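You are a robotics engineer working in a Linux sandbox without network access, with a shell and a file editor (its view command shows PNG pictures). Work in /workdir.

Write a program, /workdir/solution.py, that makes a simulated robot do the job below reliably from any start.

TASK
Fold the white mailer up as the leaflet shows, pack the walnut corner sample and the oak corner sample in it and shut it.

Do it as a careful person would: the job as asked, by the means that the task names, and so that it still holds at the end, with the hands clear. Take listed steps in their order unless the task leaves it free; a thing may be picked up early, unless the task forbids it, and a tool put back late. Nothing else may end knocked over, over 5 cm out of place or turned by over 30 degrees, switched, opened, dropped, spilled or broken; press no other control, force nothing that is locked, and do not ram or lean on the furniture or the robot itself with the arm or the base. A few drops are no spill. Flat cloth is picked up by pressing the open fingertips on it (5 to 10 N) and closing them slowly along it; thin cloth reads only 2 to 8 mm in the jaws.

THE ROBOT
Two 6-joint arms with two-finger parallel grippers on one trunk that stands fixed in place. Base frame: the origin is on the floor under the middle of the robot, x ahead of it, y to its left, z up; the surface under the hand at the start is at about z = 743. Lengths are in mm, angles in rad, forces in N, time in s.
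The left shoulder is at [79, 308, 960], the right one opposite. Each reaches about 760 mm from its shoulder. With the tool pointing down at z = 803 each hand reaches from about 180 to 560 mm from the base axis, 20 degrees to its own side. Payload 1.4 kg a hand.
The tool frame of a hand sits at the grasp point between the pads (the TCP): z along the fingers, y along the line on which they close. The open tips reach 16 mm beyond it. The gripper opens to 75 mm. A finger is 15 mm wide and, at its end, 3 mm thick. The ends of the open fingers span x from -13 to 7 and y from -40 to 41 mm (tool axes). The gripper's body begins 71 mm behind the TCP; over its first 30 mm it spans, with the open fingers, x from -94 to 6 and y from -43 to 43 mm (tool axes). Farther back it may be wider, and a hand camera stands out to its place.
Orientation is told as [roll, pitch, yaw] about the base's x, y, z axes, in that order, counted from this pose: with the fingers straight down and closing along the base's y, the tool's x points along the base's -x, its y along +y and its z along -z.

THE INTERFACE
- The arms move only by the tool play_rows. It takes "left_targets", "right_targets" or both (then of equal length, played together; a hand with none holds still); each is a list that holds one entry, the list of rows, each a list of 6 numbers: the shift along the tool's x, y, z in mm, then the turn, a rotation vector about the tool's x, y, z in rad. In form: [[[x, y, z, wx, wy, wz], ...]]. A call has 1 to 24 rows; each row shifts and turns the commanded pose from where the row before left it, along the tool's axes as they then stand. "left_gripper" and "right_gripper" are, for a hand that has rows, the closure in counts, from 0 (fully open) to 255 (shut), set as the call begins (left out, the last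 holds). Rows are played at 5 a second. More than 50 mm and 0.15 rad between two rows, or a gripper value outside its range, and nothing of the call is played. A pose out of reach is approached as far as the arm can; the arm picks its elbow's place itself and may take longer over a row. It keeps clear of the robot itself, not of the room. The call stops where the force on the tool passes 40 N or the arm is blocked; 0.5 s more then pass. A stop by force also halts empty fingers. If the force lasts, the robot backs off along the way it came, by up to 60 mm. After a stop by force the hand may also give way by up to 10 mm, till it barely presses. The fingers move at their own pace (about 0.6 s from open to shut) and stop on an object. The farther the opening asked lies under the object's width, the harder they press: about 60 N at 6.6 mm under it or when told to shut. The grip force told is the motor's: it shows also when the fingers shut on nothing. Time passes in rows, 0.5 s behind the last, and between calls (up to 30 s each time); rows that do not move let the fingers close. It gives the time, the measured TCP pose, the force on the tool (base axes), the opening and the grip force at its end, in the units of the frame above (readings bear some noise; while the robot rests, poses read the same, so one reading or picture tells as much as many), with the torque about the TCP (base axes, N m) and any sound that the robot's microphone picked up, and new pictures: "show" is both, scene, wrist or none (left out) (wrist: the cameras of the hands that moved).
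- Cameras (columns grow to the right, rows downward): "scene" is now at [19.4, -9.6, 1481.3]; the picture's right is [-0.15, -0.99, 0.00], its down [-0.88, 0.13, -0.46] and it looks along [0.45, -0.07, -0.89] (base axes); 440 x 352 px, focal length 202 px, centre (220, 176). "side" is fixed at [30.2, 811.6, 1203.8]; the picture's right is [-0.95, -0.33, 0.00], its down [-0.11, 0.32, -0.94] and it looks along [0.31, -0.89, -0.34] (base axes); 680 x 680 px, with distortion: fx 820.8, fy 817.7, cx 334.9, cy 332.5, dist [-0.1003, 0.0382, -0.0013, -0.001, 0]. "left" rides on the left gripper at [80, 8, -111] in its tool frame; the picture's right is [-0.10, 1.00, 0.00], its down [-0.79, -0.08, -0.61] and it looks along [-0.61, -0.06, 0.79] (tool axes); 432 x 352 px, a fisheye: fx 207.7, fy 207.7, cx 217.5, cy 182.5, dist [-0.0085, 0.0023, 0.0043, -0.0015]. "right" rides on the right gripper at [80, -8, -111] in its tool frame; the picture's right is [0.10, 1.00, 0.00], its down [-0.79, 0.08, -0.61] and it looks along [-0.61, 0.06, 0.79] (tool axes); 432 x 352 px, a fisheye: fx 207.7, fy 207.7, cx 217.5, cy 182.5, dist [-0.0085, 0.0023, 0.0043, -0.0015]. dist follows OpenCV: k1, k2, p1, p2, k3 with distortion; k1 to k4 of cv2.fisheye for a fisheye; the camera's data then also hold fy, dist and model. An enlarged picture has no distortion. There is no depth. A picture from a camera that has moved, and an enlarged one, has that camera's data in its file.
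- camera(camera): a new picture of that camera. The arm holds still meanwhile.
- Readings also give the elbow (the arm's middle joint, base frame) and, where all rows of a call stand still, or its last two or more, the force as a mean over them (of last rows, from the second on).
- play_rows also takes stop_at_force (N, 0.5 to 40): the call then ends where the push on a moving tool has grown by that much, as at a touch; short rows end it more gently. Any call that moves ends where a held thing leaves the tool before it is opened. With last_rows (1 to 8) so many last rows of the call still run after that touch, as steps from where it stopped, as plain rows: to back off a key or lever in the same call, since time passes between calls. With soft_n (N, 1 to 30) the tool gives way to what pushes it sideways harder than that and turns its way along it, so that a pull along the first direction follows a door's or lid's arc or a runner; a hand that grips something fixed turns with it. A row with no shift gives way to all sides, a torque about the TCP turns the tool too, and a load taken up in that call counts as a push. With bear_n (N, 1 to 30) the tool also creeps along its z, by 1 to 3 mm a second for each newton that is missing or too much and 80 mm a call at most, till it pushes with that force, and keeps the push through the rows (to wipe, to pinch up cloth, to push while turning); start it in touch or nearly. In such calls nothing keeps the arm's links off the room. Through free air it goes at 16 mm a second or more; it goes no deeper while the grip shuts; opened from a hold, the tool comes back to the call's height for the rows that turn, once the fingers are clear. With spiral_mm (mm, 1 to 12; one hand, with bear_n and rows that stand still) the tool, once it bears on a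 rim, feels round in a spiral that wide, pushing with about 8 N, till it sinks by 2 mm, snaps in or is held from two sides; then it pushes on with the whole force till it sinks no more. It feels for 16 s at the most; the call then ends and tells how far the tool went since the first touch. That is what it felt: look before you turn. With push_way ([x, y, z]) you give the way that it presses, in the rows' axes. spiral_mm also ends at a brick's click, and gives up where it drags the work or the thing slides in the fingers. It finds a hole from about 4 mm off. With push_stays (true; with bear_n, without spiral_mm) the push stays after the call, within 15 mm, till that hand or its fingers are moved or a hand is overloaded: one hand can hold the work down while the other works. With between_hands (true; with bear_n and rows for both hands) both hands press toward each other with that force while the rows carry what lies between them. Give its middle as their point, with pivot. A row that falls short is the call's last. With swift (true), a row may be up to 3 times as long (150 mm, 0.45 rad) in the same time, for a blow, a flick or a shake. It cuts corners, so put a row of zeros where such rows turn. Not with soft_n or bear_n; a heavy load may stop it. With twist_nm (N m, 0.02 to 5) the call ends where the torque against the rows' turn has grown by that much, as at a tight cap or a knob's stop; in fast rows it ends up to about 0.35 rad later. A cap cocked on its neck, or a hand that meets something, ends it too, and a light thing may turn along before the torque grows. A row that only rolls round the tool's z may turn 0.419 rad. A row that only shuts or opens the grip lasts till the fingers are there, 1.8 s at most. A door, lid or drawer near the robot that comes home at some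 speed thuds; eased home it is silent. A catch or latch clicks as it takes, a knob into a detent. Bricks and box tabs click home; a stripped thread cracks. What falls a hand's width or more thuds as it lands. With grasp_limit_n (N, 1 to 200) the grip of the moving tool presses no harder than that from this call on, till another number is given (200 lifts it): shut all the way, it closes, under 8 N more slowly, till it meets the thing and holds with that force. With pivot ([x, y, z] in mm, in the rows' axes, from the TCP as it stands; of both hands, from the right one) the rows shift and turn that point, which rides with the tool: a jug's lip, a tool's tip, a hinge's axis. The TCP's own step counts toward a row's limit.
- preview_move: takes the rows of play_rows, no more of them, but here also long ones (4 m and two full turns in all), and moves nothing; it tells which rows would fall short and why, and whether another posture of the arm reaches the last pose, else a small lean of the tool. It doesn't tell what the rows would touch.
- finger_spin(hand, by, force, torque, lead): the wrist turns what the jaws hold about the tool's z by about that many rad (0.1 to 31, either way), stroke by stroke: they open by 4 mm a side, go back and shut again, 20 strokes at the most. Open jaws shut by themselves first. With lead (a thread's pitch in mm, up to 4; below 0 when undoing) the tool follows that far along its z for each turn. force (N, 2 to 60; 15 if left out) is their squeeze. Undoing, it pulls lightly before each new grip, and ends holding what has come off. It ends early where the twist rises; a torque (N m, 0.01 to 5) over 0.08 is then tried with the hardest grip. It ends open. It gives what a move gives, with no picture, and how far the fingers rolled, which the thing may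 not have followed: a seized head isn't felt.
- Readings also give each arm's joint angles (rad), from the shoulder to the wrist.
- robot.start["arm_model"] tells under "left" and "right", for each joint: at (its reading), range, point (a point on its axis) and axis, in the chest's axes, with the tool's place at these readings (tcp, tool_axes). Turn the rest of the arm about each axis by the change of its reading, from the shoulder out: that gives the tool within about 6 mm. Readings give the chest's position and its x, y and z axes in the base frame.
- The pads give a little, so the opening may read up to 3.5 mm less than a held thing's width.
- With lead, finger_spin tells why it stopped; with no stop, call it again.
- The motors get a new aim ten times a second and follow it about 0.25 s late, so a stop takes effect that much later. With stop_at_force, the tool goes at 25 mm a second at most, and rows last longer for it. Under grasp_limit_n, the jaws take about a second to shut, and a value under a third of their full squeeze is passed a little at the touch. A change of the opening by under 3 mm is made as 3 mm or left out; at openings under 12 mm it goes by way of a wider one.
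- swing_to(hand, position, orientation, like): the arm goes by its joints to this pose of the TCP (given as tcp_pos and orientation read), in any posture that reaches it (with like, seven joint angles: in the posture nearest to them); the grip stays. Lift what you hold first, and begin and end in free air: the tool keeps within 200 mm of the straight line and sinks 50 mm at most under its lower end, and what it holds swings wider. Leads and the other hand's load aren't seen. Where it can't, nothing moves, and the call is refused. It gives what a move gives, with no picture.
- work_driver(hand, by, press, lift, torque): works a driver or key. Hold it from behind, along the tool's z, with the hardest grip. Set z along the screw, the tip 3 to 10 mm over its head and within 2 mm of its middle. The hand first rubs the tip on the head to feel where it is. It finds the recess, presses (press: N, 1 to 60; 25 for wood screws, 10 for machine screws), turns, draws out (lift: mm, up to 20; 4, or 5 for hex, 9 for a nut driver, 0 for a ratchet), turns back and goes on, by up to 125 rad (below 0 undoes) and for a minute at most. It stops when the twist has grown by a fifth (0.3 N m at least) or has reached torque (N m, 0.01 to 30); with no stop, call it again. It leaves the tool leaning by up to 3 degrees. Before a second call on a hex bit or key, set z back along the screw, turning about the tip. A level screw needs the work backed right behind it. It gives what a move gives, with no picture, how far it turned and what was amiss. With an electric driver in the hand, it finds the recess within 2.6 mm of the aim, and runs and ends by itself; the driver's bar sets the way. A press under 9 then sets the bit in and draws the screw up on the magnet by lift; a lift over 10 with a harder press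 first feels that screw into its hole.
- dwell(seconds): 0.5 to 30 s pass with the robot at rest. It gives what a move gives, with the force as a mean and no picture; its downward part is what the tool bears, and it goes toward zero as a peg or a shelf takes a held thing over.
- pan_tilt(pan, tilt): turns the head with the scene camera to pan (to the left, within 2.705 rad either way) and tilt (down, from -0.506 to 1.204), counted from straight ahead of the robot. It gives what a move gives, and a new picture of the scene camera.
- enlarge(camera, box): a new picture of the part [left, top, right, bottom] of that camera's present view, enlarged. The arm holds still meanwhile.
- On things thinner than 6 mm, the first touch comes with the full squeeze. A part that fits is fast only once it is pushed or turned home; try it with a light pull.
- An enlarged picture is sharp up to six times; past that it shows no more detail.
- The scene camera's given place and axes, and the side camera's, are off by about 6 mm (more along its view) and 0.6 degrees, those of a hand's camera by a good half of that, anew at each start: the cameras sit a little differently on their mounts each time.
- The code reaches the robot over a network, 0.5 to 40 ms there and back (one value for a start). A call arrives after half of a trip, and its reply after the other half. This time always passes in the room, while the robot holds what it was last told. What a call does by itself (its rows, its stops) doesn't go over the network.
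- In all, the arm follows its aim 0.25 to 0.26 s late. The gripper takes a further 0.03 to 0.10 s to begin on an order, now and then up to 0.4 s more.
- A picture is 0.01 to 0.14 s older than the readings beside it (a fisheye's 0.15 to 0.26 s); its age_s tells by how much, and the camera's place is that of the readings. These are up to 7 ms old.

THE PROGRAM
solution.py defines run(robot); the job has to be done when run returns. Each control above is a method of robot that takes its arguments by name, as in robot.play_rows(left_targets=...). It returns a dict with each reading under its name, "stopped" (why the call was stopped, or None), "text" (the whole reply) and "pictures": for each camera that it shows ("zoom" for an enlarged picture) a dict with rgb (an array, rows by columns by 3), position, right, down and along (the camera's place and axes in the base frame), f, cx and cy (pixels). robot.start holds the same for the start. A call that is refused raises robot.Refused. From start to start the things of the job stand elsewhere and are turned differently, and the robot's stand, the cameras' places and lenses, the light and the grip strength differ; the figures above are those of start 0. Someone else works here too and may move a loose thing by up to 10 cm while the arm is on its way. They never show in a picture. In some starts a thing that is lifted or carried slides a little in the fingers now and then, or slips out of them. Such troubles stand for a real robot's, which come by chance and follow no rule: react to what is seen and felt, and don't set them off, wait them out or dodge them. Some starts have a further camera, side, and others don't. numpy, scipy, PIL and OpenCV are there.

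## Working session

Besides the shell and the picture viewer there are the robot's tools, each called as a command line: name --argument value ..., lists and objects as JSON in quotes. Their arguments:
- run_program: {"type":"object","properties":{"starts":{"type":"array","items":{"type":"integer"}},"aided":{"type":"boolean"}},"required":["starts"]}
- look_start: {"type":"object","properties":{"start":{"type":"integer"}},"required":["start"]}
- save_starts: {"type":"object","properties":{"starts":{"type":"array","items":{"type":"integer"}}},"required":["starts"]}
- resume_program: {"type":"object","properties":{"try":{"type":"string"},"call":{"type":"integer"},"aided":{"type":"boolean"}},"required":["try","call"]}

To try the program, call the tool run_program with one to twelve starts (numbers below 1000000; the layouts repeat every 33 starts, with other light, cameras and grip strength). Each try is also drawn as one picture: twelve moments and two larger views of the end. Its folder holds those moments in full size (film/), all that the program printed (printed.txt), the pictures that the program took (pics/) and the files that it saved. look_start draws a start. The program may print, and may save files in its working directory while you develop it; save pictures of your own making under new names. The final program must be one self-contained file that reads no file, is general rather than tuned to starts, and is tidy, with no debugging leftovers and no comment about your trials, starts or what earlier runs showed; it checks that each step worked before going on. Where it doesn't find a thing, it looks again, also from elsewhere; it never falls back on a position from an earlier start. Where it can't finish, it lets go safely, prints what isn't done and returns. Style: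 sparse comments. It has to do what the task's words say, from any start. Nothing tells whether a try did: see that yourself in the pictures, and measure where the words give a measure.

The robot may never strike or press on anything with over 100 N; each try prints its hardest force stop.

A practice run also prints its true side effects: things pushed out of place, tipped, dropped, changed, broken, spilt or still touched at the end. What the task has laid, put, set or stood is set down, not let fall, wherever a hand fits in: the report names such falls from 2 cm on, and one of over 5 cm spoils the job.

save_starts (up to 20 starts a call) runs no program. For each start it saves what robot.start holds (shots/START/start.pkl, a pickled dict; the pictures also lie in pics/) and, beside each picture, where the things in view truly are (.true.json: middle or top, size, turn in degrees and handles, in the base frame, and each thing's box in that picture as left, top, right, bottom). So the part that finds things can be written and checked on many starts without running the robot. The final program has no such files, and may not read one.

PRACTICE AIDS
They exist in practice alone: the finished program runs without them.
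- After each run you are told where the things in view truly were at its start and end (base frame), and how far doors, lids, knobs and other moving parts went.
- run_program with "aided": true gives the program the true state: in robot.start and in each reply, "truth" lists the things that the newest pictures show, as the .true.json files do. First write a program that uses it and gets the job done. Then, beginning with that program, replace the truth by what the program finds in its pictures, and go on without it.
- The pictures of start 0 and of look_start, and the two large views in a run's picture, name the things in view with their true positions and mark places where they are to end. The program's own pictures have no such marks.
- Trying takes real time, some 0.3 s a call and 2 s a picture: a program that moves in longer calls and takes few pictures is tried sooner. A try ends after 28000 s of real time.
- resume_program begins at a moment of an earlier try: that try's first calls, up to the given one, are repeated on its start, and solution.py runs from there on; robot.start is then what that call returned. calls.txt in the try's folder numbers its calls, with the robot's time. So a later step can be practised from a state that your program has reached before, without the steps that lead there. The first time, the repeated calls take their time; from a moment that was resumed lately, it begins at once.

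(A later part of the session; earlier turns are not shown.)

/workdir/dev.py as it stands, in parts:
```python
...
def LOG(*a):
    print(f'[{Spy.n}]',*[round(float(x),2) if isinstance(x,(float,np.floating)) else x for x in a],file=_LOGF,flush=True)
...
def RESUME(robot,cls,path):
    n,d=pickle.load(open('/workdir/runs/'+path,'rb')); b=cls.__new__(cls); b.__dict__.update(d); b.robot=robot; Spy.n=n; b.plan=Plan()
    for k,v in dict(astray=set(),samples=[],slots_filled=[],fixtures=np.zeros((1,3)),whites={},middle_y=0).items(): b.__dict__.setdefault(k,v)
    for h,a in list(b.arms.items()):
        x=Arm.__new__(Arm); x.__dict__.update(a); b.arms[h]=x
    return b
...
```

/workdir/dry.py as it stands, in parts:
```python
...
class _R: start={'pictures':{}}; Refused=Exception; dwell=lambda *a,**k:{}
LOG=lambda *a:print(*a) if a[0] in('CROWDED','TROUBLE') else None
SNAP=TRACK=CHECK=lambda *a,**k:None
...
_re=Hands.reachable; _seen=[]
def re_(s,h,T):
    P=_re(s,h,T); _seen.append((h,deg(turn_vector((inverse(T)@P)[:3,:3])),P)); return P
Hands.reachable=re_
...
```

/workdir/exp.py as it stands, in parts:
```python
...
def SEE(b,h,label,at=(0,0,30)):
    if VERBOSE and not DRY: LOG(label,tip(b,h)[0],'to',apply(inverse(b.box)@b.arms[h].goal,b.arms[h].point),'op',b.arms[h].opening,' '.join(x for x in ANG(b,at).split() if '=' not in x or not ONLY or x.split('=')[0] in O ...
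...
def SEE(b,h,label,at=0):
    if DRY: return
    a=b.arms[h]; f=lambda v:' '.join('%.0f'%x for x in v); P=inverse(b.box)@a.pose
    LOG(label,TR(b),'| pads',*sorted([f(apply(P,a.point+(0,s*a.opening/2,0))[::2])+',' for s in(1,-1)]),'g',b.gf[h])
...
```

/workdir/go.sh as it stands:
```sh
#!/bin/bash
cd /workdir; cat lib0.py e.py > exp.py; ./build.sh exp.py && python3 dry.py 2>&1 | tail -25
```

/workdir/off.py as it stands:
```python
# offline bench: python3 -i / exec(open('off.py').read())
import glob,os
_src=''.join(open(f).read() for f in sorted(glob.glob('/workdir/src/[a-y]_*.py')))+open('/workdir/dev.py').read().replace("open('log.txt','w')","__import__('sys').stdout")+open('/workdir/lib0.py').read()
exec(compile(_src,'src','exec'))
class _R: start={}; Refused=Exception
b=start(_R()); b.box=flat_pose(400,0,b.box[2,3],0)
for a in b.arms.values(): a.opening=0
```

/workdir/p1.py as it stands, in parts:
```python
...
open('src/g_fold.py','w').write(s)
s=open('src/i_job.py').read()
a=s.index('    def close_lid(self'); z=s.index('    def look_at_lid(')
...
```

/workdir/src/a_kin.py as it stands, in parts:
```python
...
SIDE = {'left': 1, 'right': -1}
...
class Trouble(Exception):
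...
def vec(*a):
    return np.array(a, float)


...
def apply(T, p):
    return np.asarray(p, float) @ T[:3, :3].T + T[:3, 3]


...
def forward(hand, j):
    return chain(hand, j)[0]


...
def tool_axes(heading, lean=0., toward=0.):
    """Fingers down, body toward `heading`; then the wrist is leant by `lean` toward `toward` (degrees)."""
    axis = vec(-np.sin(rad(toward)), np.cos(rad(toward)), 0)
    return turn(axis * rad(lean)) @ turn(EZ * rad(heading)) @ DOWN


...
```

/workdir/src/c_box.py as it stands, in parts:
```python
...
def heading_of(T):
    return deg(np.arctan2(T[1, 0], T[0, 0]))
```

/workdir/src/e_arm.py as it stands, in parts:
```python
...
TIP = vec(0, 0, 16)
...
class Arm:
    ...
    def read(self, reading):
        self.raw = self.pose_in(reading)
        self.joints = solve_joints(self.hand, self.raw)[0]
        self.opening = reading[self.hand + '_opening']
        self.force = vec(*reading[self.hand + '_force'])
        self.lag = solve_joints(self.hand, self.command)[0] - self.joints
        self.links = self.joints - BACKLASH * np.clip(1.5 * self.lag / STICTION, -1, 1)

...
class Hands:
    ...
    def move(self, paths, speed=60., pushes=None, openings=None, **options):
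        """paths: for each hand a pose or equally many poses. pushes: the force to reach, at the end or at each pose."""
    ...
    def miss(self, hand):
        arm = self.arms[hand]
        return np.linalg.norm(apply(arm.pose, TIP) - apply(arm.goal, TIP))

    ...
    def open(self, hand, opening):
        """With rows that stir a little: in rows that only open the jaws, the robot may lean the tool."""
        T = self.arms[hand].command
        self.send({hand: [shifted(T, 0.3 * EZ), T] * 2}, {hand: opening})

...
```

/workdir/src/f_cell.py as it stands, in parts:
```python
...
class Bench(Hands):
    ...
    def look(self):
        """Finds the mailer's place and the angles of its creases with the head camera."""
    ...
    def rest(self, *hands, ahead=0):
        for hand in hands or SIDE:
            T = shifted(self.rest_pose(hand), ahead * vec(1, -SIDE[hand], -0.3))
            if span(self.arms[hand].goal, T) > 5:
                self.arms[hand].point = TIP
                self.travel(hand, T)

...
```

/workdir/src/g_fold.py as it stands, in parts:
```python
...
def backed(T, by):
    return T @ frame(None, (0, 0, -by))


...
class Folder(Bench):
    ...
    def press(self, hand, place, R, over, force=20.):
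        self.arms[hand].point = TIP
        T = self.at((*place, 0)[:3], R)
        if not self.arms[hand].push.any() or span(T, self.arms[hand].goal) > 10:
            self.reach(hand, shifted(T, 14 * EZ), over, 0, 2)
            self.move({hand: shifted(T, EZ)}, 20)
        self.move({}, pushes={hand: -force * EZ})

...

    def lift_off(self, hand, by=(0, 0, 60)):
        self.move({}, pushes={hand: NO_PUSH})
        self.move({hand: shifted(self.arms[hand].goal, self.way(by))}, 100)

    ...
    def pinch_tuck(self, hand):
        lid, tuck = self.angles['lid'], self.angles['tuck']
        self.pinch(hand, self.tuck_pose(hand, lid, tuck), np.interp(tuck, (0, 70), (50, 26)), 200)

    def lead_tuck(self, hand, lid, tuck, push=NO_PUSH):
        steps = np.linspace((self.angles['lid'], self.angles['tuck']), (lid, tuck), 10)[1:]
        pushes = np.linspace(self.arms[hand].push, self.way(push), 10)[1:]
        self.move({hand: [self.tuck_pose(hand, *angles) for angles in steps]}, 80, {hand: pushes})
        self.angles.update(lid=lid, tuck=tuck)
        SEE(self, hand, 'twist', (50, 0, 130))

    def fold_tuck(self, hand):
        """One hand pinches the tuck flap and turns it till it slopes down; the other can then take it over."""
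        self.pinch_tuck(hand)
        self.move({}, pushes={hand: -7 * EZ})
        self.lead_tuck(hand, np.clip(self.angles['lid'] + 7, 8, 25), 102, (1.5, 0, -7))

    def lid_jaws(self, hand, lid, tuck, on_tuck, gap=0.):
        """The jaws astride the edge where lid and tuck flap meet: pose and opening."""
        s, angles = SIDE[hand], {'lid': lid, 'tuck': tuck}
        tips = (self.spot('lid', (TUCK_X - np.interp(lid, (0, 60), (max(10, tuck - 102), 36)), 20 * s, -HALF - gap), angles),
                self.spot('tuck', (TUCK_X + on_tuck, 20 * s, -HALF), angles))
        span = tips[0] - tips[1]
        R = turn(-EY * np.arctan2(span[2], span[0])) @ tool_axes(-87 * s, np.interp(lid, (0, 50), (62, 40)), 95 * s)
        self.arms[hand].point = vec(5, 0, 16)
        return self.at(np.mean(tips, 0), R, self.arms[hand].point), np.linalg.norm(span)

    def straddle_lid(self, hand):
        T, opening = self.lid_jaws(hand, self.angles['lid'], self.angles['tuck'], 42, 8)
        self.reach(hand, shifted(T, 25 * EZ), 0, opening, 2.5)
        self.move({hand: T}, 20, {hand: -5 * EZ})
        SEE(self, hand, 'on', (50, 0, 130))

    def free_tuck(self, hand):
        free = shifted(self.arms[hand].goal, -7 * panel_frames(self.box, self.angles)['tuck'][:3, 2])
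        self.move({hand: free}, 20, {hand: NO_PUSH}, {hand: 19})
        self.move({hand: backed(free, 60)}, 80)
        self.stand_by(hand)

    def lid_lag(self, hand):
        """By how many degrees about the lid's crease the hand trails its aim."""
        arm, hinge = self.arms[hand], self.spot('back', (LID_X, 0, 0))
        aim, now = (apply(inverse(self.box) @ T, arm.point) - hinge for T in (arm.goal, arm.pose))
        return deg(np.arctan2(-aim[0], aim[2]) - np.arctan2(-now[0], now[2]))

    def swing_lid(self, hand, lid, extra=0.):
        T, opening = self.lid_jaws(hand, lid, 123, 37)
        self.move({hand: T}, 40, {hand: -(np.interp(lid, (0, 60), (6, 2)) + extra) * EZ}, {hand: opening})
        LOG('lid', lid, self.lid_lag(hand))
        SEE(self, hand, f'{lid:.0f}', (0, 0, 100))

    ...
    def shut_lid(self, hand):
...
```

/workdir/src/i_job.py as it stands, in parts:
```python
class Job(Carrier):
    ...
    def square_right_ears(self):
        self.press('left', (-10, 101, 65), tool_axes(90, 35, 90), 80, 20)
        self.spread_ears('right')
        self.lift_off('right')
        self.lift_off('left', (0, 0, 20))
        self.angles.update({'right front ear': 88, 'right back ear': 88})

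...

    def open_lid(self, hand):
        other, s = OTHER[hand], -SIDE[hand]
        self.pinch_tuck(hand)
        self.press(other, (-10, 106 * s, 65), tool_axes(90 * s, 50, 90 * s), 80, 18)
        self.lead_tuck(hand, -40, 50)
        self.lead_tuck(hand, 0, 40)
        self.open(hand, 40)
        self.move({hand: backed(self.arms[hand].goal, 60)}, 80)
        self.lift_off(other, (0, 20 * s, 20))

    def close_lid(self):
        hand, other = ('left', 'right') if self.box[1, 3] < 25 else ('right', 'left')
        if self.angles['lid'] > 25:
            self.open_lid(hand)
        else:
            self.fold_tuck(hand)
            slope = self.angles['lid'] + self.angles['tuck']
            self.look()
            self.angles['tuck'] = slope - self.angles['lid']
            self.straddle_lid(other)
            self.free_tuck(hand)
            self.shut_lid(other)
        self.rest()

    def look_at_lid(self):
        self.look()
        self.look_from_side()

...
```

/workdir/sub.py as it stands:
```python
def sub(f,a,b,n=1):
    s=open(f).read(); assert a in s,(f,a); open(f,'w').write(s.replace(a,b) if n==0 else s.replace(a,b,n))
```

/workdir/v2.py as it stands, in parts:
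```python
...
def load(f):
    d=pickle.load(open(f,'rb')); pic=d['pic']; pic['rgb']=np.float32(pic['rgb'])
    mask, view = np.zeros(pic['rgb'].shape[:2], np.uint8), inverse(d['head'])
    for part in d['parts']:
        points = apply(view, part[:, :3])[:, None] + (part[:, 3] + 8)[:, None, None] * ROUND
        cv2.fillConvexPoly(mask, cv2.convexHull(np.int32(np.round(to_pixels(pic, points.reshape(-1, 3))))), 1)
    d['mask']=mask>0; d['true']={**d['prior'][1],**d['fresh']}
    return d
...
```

```bash
cd /workdir && python3 - <<'EOF'
from sub import sub
sub('src/i_job.py',"if self.box[1, 3] < 25 else","if self.box[1, 3] < 15 + 6 * heading_of(self.box) else")
EOF
./go.sh; cat > t.py <<'EOF'
b.angles.update(lid=55,tuck=42); b.close_lid()
EOF
python3 dry.py 122_start19/ck_762 "$(cat t.py)"; python3 dry.py 122_start19/ck_720 "b.close_lid()"
```

```text
dry okTraceback (most recent call last):
  File "/workdir/dry.py", line 40, in <module>
    b=start(_R(),sys.argv[1]+'.pkl'); exec(sys.argv[2])
                                      ~~~~^^^^^^^^^^^^^
  File "<string>", line 1, in <module>
  File "/workdir/solution.py", line 2233, in close_lid
    self.open_lid(hand)
    ~~~~~~~~~~~~~^^^^^^
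  File "/workdir/solution.py", line 2222, in open_lid
    self.pinch_tuck(hand)
    ~~~~~~~~~~~~~~~^^^^^^
  File "/workdir/solution.py", line 1606, in pinch_tuck
    self.pinch(hand, self.tuck_pose(hand, lid, tuck), np.interp(tuck, (0, 70), (50, 26)), 200)
    ~~~~~~~~~~^^^^^^^^^^^^^^^^^^^^^^^^^^^^^^^^^^^^^^^^^^^^^^^^^^^^^^^^^^^^^^^^^^^^^^^^^^^^^^^^
  File "/workdir/solution.py", line 1431, in pinch
    self.reach(hand, backed(T, 60), 0, opening)
    ~~~~~~~~~~^^^^^^^^^^^^^^^^^^^^^^^^^^^^^^^^^
  File "/workdir/solution.py", line 1282, in reach
    self.travel(hand, T, self.table + over - 16, opening, check=self.check_place)
    ~~~~~~~~~~~^^^^^^^^^^^^^^^^^^^^^^^^^^^^^^^^^^^^^^^^^^^^^^^^^^^^^^^^^^^^^^^^^^
  File "/workdir/solution.py", line 941, in travel
    self.move({hand: path[1:]}, speed, openings=narrower, grasp_limit_n=200)
    ~~~~~~~~~^^^^^^^^^^^^^^^^^^^^^^^^^^^^^^^^^^^^^^^^^^^^^^^^^^^^^^^^^^^^^^^
  File "/workdir/dry.py", line 24, in mv
    _seen.clear(); g0={h:s.arms[h].goal for h in SIDE}; out=_move(s,*a,**k)
                                                            ~~~~~^^^^^^^^^^
  File "/workdir/solution.py", line 873, in move
    poses[hand] = [arm.step_to(T, (1 - t) * push[k] + t * push[k + 1]) for T, (k, t) in zip(path, marks)]
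                                                                                        ~~~^^^^^^^^^^^^^
  File "/workdir/solution.py", line 870, in <genexpr>
    path = (self.reachable(hand, blend(p[k], p[k + 1], t, TIP), False) for k, t in marks)
            ~~~~~~~~~~~~~~^^^^^^^^^^^^^^^^^^^^^^^^^^^^^^^^^^^^^^^^^^^^
TypeError: re_() takes 3 positional arguments but 4 were given
Traceback (most recent call last):
  File "/workdir/dry.py", line 40, in <module>
    b=start(_R(),sys.argv[1]+'.pkl'); exec(sys.argv[2])
                                      ~~~~^^^^^^^^^^^^^
  File "<string>", line 1, in <module>
  File "/workdir/solution.py", line 2235, in close_lid
    self.fold_tuck(hand)
    ~~~~~~~~~~~~~~^^^^^^
  File "/workdir/solution.py", line 1617, in fold_tuck
    self.pinch_tuck(hand)
    ~~~~~~~~~~~~~~~^^^^^^
  File "/workdir/solution.py", line 1606, in pinch_tuck
    self.pinch(hand, self.tuck_pose(hand, lid, tuck), np.interp(tuck, (0, 70), (50, 26)), 200)
    ~~~~~~~~~~^^^^^^^^^^^^^^^^^^^^^^^^^^^^^^^^^^^^^^^^^^^^^^^^^^^^^^^^^^^^^^^^^^^^^^^^^^^^^^^^
  File "/workdir/solution.py", line 1431, in pinch
    self.reach(hand, backed(T, 60), 0, opening)
    ~~~~~~~~~~^^^^^^^^^^^^^^^^^^^^^^^^^^^^^^^^^
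  File "/workdir/solution.py", line 1282, in reach
    self.travel(hand, T, self.table + over - 16, opening, check=self.check_place)
    ~~~~~~~~~~~^^^^^^^^^^^^^^^^^^^^^^^^^^^^^^^^^^^^^^^^^^^^^^^^^^^^^^^^^^^^^^^^^^
  File "/workdir/solution.py", line 941, in travel
    self.move({hand: path[1:]}, speed, openings=narrower, grasp_limit_n=200)
    ~~~~~~~~~^^^^^^^^^^^^^^^^^^^^^^^^^^^^^^^^^^^^^^^^^^^^^^^^^^^^^^^^^^^^^^^
  File "/workdir/dry.py", line 24, in mv
    _seen.clear(); g0={h:s.arms[h].goal for h in SIDE}; out=_move(s,*a,**k)
                                                            ~~~~~^^^^^^^^^^
  File "/workdir/solution.py", line 873, in move
    poses[hand] = [arm.step_to(T, (1 - t) * push[k] + t * push[k + 1]) for T, (k, t) in zip(path, marks)]
                                                                                        ~~~^^^^^^^^^^^^^
  File "/workdir/solution.py", line 870, in <genexpr>
    path = (self.reachable(hand, blend(p[k], p[k + 1], t, TIP), False) for k, t in marks)
            ~~~~~~~~~~~~~~^^^^^^^^^^^^^^^^^^^^^^^^^^^^^^^^^^^^^^^^^^^^
TypeError: re_() takes 3 positional arguments but 4 were given
```

resume_program --try "122_start19" --call 720 --aided true

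```text
start 19: the program ran to its end; ended at 1277 s after 54 calls; force stops 0; side effects: none; picture: runs/125_start19/film.png
truly, at the start (base frame, mm): white mailer middle [346.0, 83.0, 746.0], turned -81.0 degrees; walnut corner sample middle [447.0, 436.0, 754.0], turned 119.0 degrees; white mailer inside top [350.0, 84.0, 747.0], turned -81.0 degrees; oak corner sample middle [484.0, -266.0, 754.0], turned -152.0 degrees; white mailer left inner wall middle [313.0, 290.0, 746.0], turned to -0.0 degrees (shut 90.0, open 0.0); white mailer left wall top middle [318.0, 256.0, 746.0], turned to -0.0 degrees (shut 90.0, open 0.0); white mailer left outer wall middle [324.0, 221.0, 746.0], turned to 0.0 degrees (shut 90.0, open 0.0); white mailer left back ear middle [420.0, 232.0, 746.0], turned to 0.0 degrees (shut 90.0, open 0.0); white mailer right front ear middle [272.0, -65.0, 746.0], turned to -0.0 degrees (shut 90.0, open 0.0); white mailer left front ear middle [229.0, 201.0, 746.0], turned to -0.0 degrees (shut 90.0, open 0.0); white mailer left lid wing middle [521.0, 233.0, 746.0], turned to 0.0 degrees (shut 90.0, open 0.0); white mailer right wall top middle [374.0, -90.0, 746.0], turned to -0.0 degrees (shut 90.0, open 0.0); white mailer right outer wall middle [369.0, -55.0, 746.0], turned to 0.0 degrees (shut 90.0, open 0.0); white mailer right inner wall middle [380.0, -123.0, 746.0], turned to -0.0 degrees (shut 90.0, open 0.0); white mailer back wall middle [443.0, 99.0, 746.0], turned to 0.0 degrees (shut 90.0, open 0.0); white mailer front wall middle [250.0, 67.0, 746.0], turned to 0.0 degrees (shut 90.0, open 0.0)
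truly, at the end (base frame, mm): white mailer middle [399.0, 70.0, 746.0], turned -80.0 degrees; walnut corner sample middle [405.0, 46.0, 757.0], turned 97.0 degrees; white mailer inside top [403.0, 70.0, 747.0], turned -80.0 degrees; oak corner sample middle [406.0, 86.0, 757.0], turned -83.0 degrees; shirt mount middle [249.0, 733.0, 743.0], turned -83.0 degrees; white mailer left wall top middle [382.0, 173.0, 809.0], turned to 92.5 degrees (shut 90.0, open 0.0); white mailer left outer wall middle [381.0, 177.0, 778.0], turned to 89.6 degrees (shut 90.0, open 0.0); white mailer left lid wing middle [383.0, 165.0, 783.0], turned to 90.5 degrees (shut 90.0, open 0.0); white mailer right wall top middle [417.0, -34.0, 809.0], turned to 91.7 degrees (shut 90.0, open 0.0); white mailer right outer wall middle [418.0, -37.0, 778.0], turned to 89.6 degrees (shut 90.0, open 0.0); white mailer right inner wall middle [417.0, -30.0, 778.0], turned to 87.6 degrees (shut 90.0, open 0.0); white mailer right lid wing middle [416.0, -25.0, 783.0], turned to 92.8 degrees (shut 90.0, open 0.0)
truly, parts that move: white mailer left inner wall turns from 90 (shut) to 0 (open) degrees: -0 at the start, -0 to 86.8 on the way, 86.8 at the end; white mailer left wall top turns from 90 (shut) to 0 (open) degrees: -0 at the start, -0 to 92.5 on the way, 92.5 at the end; white mailer left outer wall turns from 90 (shut) to 0 (open) degrees: 0 at the start, 0 to 89.6 on the way, 89.6 at the end; white mailer left back ear turns from 90 (shut) to 0 (open) degrees: 0 at the start, 0 to 0 on the way, 0 at the end; white mailer right front ear turns from 90 (shut) to 0 (open) degrees: -0 at the start, -0 to -0 on the way, -0 at the end; white mailer left front ear turns from 90 (shut) to 0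 (open) degrees: -0 at the start, -0 to -0 on the way, -0 at the end; white mailer left lid wing turns from 90 (shut) to 0 (open) degrees: 0 at the start, 0 to 90.7 on the way, 90.5 at the end; white mailer right wall top turns from 90 (shut) to 0 (open) degrees: -0 at the start, -0 to 91.7 on the way, 91.7 at the end
```

resume_program --try "122_start19" --call 762 --aided true

```text
start 19: the program ran to its end; ended at 1685 s after 242 calls; force stops 1, the hardest at 40 N; side effects: none; picture: runs/126_start19/film.png
truly, at the start (base frame, mm): white mailer middle [346.0, 83.0, 746.0], turned -81.0 degrees; walnut corner sample middle [447.0, 436.0, 754.0], turned 119.0 degrees; white mailer inside top [350.0, 84.0, 747.0], turned -81.0 degrees; oak corner sample middle [484.0, -266.0, 754.0], turned -152.0 degrees; white mailer left inner wall middle [313.0, 290.0, 746.0], turned to -0.0 degrees (shut 90.0, open 0.0); white mailer left wall top middle [318.0, 256.0, 746.0], turned to -0.0 degrees (shut 90.0, open 0.0); white mailer left outer wall middle [324.0, 221.0, 746.0], turned to 0.0 degrees (shut 90.0, open 0.0); white mailer left back ear middle [420.0, 232.0, 746.0], turned to 0.0 degrees (shut 90.0, open 0.0); white mailer right front ear middle [272.0, -65.0, 746.0], turned to -0.0 degrees (shut 90.0, open 0.0); white mailer left front ear middle [229.0, 201.0, 746.0], turned to -0.0 degrees (shut 90.0, open 0.0); white mailer left lid wing middle [521.0, 233.0, 746.0], turned to 0.0 degrees (shut 90.0, open 0.0); white mailer right wall top middle [374.0, -90.0, 746.0], turned to -0.0 degrees (shut 90.0, open 0.0); white mailer right outer wall middle [369.0, -55.0, 746.0], turned to 0.0 degrees (shut 90.0, open 0.0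); white mailer right inner wall middle [380.0, -123.0, 746.0], turned to -0.0 degrees (shut 90.0, open 0.0); white mailer back wall middle [443.0, 99.0, 746.0], turned to 0.0 degrees (shut 90.0, open 0.0); white mailer front wall middle [250.0, 67.0, 746.0], turned to 0.0 degrees (shut 90.0, open 0.0)
truly, at the end (base frame, mm): white mailer middle [392.0, 71.0, 746.0], turned -82.0 degrees; walnut corner sample middle [419.0, 62.0, 757.0], turned 98.0 degrees; white mailer inside top [396.0, 71.0, 747.0], turned -82.0 degrees; oak corner sample middle [417.0, 99.0, 757.0], turned -68.0 degrees; white mailer left lid wing middle [380.0, 167.0, 839.0], turned to 90.5 degrees (shut 90.0, open 0.0); white mailer left wall top middle [377.0, 175.0, 809.0], turned to 91.9 degrees (shut 90.0, open 0.0); white mailer left outer wall middle [376.0, 178.0, 778.0], turned to 89.6 degrees (shut 90.0, open 0.0); white mailer tuck flap middle [338.0, 63.0, 903.0], turned to 36.0 degrees (shut 90.0, open 0.0); white mailer lid middle [412.0, 74.0, 854.0], turned to 45.8 degrees (shut 90.0, open 0.0); white mailer back wall middle [458.0, 80.0, 778.0], turned to 90.0 degrees (shut 90.0, open 0.0); white mailer front wall middle [327.0, 61.0, 777.0], turned to 90.6 degrees (shut 90.0, open 0.0); white mailer right lid wing middle [408.0, -23.0, 839.0], turned to 94.9 degrees (shut 90.0, open 0.0); white mailer right wall top middle [407.0, -33.0, 809.0], turned to 90.9 degrees (shut 90.0, open 0.0); white mailer right inner wall middle [407.0, -30.0, 778.0], turned to 88.4 degrees (shut 90.0, open 0.0); packing work board middle [476.0, 3.0, 740.0], turned -81.0 degrees; white mailer right front ear middle [372.0, -39.0, 776.0], turned to 89.6 degrees (shut 90.0, open 0.0)
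truly, parts that move: white mailer left inner wall turns from 90 (shut) to 0 (open) degrees: -0 at the start, -0 to 87.4 on the way, 87.4 at the end; white mailer left wall top turns from 90 (shut) to 0 (open) degrees: -0 at the start, -0 to 92.5 on the way, 91.9 at the end; white mailer left outer wall turns from 90 (shut) to 0 (open) degrees: 0 at the start, 0 to 89.6 on the way, 89.6 at the end; white mailer left back ear turns from 90 (shut) to 0 (open) degrees: 0 at the start, 0 to 0 on the way, 0 at the end; white mailer right front ear turns from 90 (shut) to 0 (open) degrees: -0 at the start, -0 to 89.6 on the way, 89.6 at the end; white mailer left front ear turns from 90 (shut) to 0 (open) degrees: -0 at the start, -0 to 89.6 on the way, 89.6 at the end; white mailer left lid wing turns from 90 (shut) to 0 (open) degrees: 0 at the start, 0 to 90.7 on the way, 90.5 at the end; white mailer right wall top turns from 90 (shut) to 0 (open) degrees: -0 at the start, -0 to 91.7 on the way, 90.9 at the end
```

```bash
cd /workdir && for r in 125 126; do grep -v "\] lid \|RELAX\|\] [789][0-9] box" runs/${r}_start19/log.txt | cut -c1-130 | head -32; done
```

```text
[721] box 0 -0 0 t0 lid nan tuck nan edge nan nan
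[721] STAGE shut the lid
[731] twist box -2 -7 5 t1 lid 8 tuck 98 edge 45 192 | pads 19 173, 19 175, g 49.9
[732] look (-2,-4,6) q83
[737] on box 1 -2 -1 t0 lid 8 tuck 101 edge 46 192 | pads -3 174, 48 173, g 0.1
[742] 8 box -1 -6 -2 t0 lid 13 tuck 119 edge 33 189 | pads 42 165, 8 165, g 0.2
[744] 21 box -1 -6 -2 t0 lid 20 tuck 119 edge 18 185 | pads -6 156, 27 161, g 2.5
[746] 34 box -1 -6 -2 t0 lid 29 tuck 118 edge -2 175 | pads -21 143, 11 153, g 3.0
[748] 47 box -0 -6 -2 t0 lid 41 tuck 118 edge -22 159 | pads -36 124, -5 139, g 3.5
[750] 60 box -0 -6 -2 t0 lid 63 tuck 115 edge -52 119 | pads -22 104, -53 85, g 3.7
[764] home box 5 -8 -2 t0 lid 91 tuck 89 edge -59 59 | pads -28 58, -81 56, g 1.1
[770] look (4,-8,-2) q88 Lwing=67 !Lwing=90
[773] look (-3,2,-0) q93 lid=85 tuck=81 !Lwing=90 !tuck=88 !lid=92
[774] DONE
[774] FINAL left lid wing=90.5@37 right lid wing=92.8@37 tuck flap=88.1@30 lid=91.5@61 back wall=90.6@32 wal@11 oak@11
[763] box -0 0 0 t0 lid 54 tuck 42 edge -41 137
[763] STAGE shut the lid
[776] twist box 47 -32 2 t76 lid 59 tuck 34 edge 87 136 | pads 150 211, 153 211, g 49.9
[778] twist box -2 -29 -5 t51 lid 56 tuck 36 edge 28 160 | pads 49 223, 50 225, g 50.0
[785] look (-96,-77,4) q67 tuck=65 !Lwing=90 !tuck=42
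[786] look (84,12,0) q93 lid=43 !Lwing=90
[787] look (0,0,0) q88 lid=45
[790] look (-1,2,0) q96 tuck=43
[790] STAGE shut the lid
[797] CROWDED left 156.01 ['open_lid', 'press', 'reach']
[805] twist box 42 -12 0 t53 lid 42 tuck 26 edge 102 159 | pads 144 209, 146 210, g 49.4
[807] twist box 13 -15 -3 t27 lid 39 tuck 26 edge 46 179 | pads 47 219, 48 220, g 50.3
[814] look (30,-30,10) q88 lid=44 tuck=43 Lwing=91
[815] look (0,2,0) q94 lid=43 Lwing=93 Rwing=79 !Rwing=93
[816] look (-0,-2,0) q89 lid=44 tuck=44 Lwing=90
[819] look (-2,1,0) q95 tuck=38
[819] STAGE shut the lid
[834] twist box 48 15 -2 t48 lid 43 tuck 19 edge 100 162 | pads 143 214, 146 215, g 50.0
[836] twist box 21 15 3 t22 lid 36 tuck 24 edge 50 181 | pads 50 219, 51 220, g 49.3
[843] look (18,24,-2) q90 lid=44 !tuck=35
[844] look (0,0,0) q90 lid=71
[845] look (-0,-0,-0) q89 lid=44 !tuck=35
[848] look (-2,1,-0) q94 tuck=34
[848] STAGE shut the lid
[862] twist box -1 4 -0 t1 lid -36 tuck 47 edge 148 167 | pads 142 199, 144 199, g 50.1
[864] twist box -1 4 -0 t1 lid 1 tuck 37 edge 63 194 | pads 44 217, 46 219, g 50.0
[871] look (-0,4,-0) q82
[874] look (-1,1,0) q94
[874] STAGE shut the lid
[874] BACK [ 47.5 -49.5] 2.02
[891] look (-2,-2,-0) q81 tuck=38
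[894] look (-0,2,0) q93
```

```bash
cd /workdir && python3 - <<'EOF'
from sub import sub
sub('dry.py','def re_(s,h,T):\n    P=_re(s,h,T);','def re_(s,h,T,*k):\n    P=_re(s,h,T,*k);')
sub('dry.py',"('CROWDED','TROUBLE')","('CROWDED','TROUBLE','CRASH','GAVE UP')")
EOF
cat > t.py <<'EOF'
exec(open('off.py').read())
import collections
M=collections.defaultdict(list)
for d in sorted(glob.glob('runs/117_*')+glob.glob('runs/12[26]_*')):
  for n,h,st,aim,way,lag,push,lead,j,f,op in pickle.load(open(d+'/lags.pkl','rb')):
    if st[-1]=='press' and push.any(): M[st[-2]].append(apply(forward(h,j),TIP)-apply(forward(h,aim),TIP))
for k,v in M.items(): v=np.array(v); print(k,len(v),'z',v[:,2].min().round(),v[:,2].max().round(),'xy',np.hypot(*v[:,:2].T).max().round(), v if k=='open_lid' else '')
EOF
python3 t.py; awk -F'[][]' '$2>=894' runs/126_start19/log.txt | grep -v "RELAX\|\] [789][0-9] box" | cut -c1-150 | head -24
```

```text
[894] look (-0,2,0) q93
[904] twist box 7 -8 7 t2 lid 18 tuck 90 edge 33 190 | pads 8 170, 8 172, g 49.7
[905] look (9,-3,7) q82 TILT2 lid=17 Rwing=97 !tuck=90
[911] on box -1 -4 -0 t5 lid 28 tuck 87 edge 16 184 | pads -24 168, 30 165, g 2.0
[915] lid 17.4 -10.61
[916] 17 box -0 -56 -7 t0 lid 46 tuck 48 edge -30 151 | pads -9 145, 25 147, g 0.1
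[917] lid 28.05 -7.4
[918] 28 box -2 -55 -6 t0 lid 52 tuck 48 edge -41 141 | pads -21 136, 12 143, g 0.1
[919] lid 38.7 -5.87
[920] 39 box -4 -54 -6 t0 lid 60 tuck 48 edge -52 127 | pads -1 134, -34 123, g 0.0
[921] lid 49.35 -7.82
[922] 49 box -4 -54 -6 t0 lid 72 tuck 48 edge -63 101 | pads -11 115, -45 100, g 0.0
[923] lid 60.0 -6.6
[924] 60 box -4 -54 -6 t0 lid 81 tuck 48 edge -68 81 | pads -18 101, -49 81, g 0.1
[925] lid 70 -2.73
[938] home box -4 -54 -6 t0 lid 88 tuck 30 edge -68 67 | pads -34 63, -86 62, g 0.0
[944] look (-4,-53,-6) q89 Lwing=71 Rwing=74 !Lwing=90 !tuck=42 !Rwing=94
[945] look (0,-1,0) q91 lid=63 !tuck=42
[946] look (0,1,-0) q89 lid=87 Lwing=72 Rwing=67 !Lwing=90 !tuck=42 !Rwing=94
[949] look (-2,0,-0) q95 lid=56 tuck=41 !Lwing=90 !Rwing=94
[949] STAGE shut the lid
[955] CROWDED right 159.22 ['open_lid', 'press', 'reach']
[962] STOPPED stopped in row 4 (right hand): the force on the tool passed its limit  [-4.5, -0.4, 4.1] [-1.6, -0.3, 1.4]
[962] TROUBLE a move was cut short ['close_lid:2233', 'open_lid:2224', 'lead_tuck:1611', 'move:874', '_spy_send:2444', 'send:839']
```

```bash
cd /workdir && sed -i "s/st\[-1\]=='press' and push.any(): M\[st\[-2\]\]/st[-2]=='press' and push.any(): M[st[-3]]/" t.py; python3 t.py
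```

```text
raise_front 5 z -10.0 -4.0 xy 14.0 
hold_base 50 z -12.0 0.0 xy 13.0 
raise_back 11 z -13.0 -2.0 xy 8.0 
square_right_ears 9 z -8.0 -3.0 xy 8.0 
lock_right 10 z -10.0 -6.0 xy 16.0 
back_lid 24 z -6.0 1.0 xy 8.0 
hold_behind_front 8 z -19.0 -10.0 xy 14.0 
open_lid 6 z -59.0 -5.0 xy 36.0 [[ -2.6  -1.   -4.7]
 [-27.5  23.9 -59.3]
 [-15.1 -16.9 -50.4]
 [ -5.6  -0.7 -15.9]
 [ -7.3  -7.6 -19.2]
 [ -1.4  -4.5 -19.1]]
```

```bash
cd /workdir && cat > p1.py <<'EOF'
from sub import sub
s=open('src/g_fold.py').read()
a=s.index('    def fold_tuck(self'); z=s.index('    def lid_jaws(')
s=s[:a]+'''    def fold_tuck(self, hand):
        """Turns the pinched tuck flap till it slopes down, and lets its crease slacken."""
        self.lead_tuck(hand, 2, 109, (1.5, 0, -2))
        self.robot.dwell(seconds=15)
        self.lead_tuck(hand, 7, 102, (1, 0, -6))

'''+s[z:]
open('src/g_fold.py','w').write(s)
sub('src/g_fold.py','''    def lift_off(self''','''    def hold_wall(self, hand, x, lean, force):
        s = SIDE[hand]
        self.press(hand, (x, 101 * s, 65), tool_axes(90 * s, lean, 90 * s), 80, force)
        if self.miss(hand) > 14:
            raise Trouble('the fingers slid off the side wall')

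    def lift_off(self''')
sub('src/i_job.py',"self.press('left', (-10, 101, 65), tool_axes(90, 35, 90), 80, 20)","self.hold_wall('left', -10, 35, 20)")
sub('src/g_fold.py',"        LOG('lid', lid, self.lid_lag(hand))","        LOG('lid', lid, self.lid_lag(hand), self.arms[hand].squeeze)")
sub('src/e_arm.py',"        self.force = vec(*reading","        self.squeeze = reading[self.hand + '_grasp_force']\n        self.force = vec(*reading")
s=open('src/i_job.py').read()
a=s.index('    def open_lid(self'); z=s.index('    def look_at_lid(')
s=s[:a]+'''    def open_lid(self, hand, other):
        self.lead_tuck(hand, -38, 50)
        self.lead_tuck(hand, 0, 40)
        self.open(hand, 40)
        self.move({hand: backed(self.arms[hand].goal, 60)}, 80)
        self.lift_off(other, (0, 20 * SIDE[other], 20))

    def tuck_in(self, hand, other):
        self.fold_tuck(hand)
        self.lift_off(other, (0, 20 * SIDE[other], 20))
        slope = self.angles['lid'] + self.angles['tuck']
        self.look()
        self.angles['tuck'] = slope - self.angles['lid']
        SEE(self, hand, 'alone')
        self.straddle_lid(other)
        self.free_tuck(hand)
        self.shut_lid(other)

    def close_lid(self):
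        """A lid that stands ajar is first bent back upright."""
        hand, other = ('left', 'right') if self.box[1, 3] < 15 + 6 * heading_of(self.box) else ('right', 'left')
        ajar = self.angles['lid'] > 15
        self.hold_wall(other, -50 if ajar else -35, 40, 14)
        self.look()
        self.pinch_tuck(hand)
        (self.open_lid if ajar else self.tuck_in)(hand, other)
        self.rest()

'''+s[z:]
open('src/i_job.py','w').write(s)
sub('dev.py',"x.__dict__.update(a); b.arms[h]=x","x.__dict__.update(a); x.squeeze=0; b.arms[h]=x")
EOF
python3 p1.py; ./go.sh;  python3 dry.py 122_start19/ck_762 "b.close_lid()"; python3 dry.py 122_start19/ck_720 "b.close_lid()"
```

```text
CMD slab 21 left ['run:2511', 'full:2469', 'fold_up:2217', 'until:2014', 'attempt:1999', 'lock_left:2174', 'roll_side:1521']
TIGHT ['close_lid:2251', 'pinch_tuck:1613', 'pinch:1439'] left relax [-2. -4.  1.] gap 261 [ 68.  73. 223.]
dry ok
TIGHT ['close_lid:2251', 'pinch_tuck:1613', 'pinch:1439'] right relax [ 6.  9. -1.] gap 253 [-71. -73. 134.]
TIGHT ['close_lid:2252', 'open_lid:2228', 'lead_tuck:1618'] right relax [ 7. -9. -3.] gap 250 [141. -73. 195.]
TIGHT ['close_lid:2252', 'open_lid:2229', 'lead_tuck:1618'] right relax [ 7. -9. -3.] gap 260 [132. -73. 200.]
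close_lid>hold_wall>press>travel left tip/Lwing:0
close_lid>hold_wall>press left tip/Lwing:0
close_lid>pinch_tuck>pinch right tip/Rwing:4
close_lid>open_lid>lead_tuck right tip/lid:4 tip/tuck:-1 tip/Rwing:8
dry ok
TIGHT ['close_lid:2251', 'pinch_tuck:1613', 'pinch:1439'] right relax [ 4. -6. -1.] gap 264 [ 76. -73. 223.]
TIGHT ['tuck_in:2235', 'fold_tuck:1624', 'lead_tuck:1618'] right relax [ 4. -5. -1.] gap 255 [ 68. -73. 223.]
close_lid>tuck_in>fold_tuck>lead_tuck right tip/tuck:-1 tip/Rwing:0 tip/lid:5
close_lid>tuck_in>straddle_lid left tip/lid:8 tip/tuck:-1
close_lid>tuck_in>free_tuck right tip/lid:4 tip/tuck:1 tip/Rwing:-1
close_lid>tuck_in>shut_lid>lower_lid>swing_lid left tip/lid:-1 fing/lid:-1 tip/tuck:-1 fing/tuck:-1
close_lid>tuck_in>shut_lid left fing/tuck:7 tip/lid:6
dry ok
```

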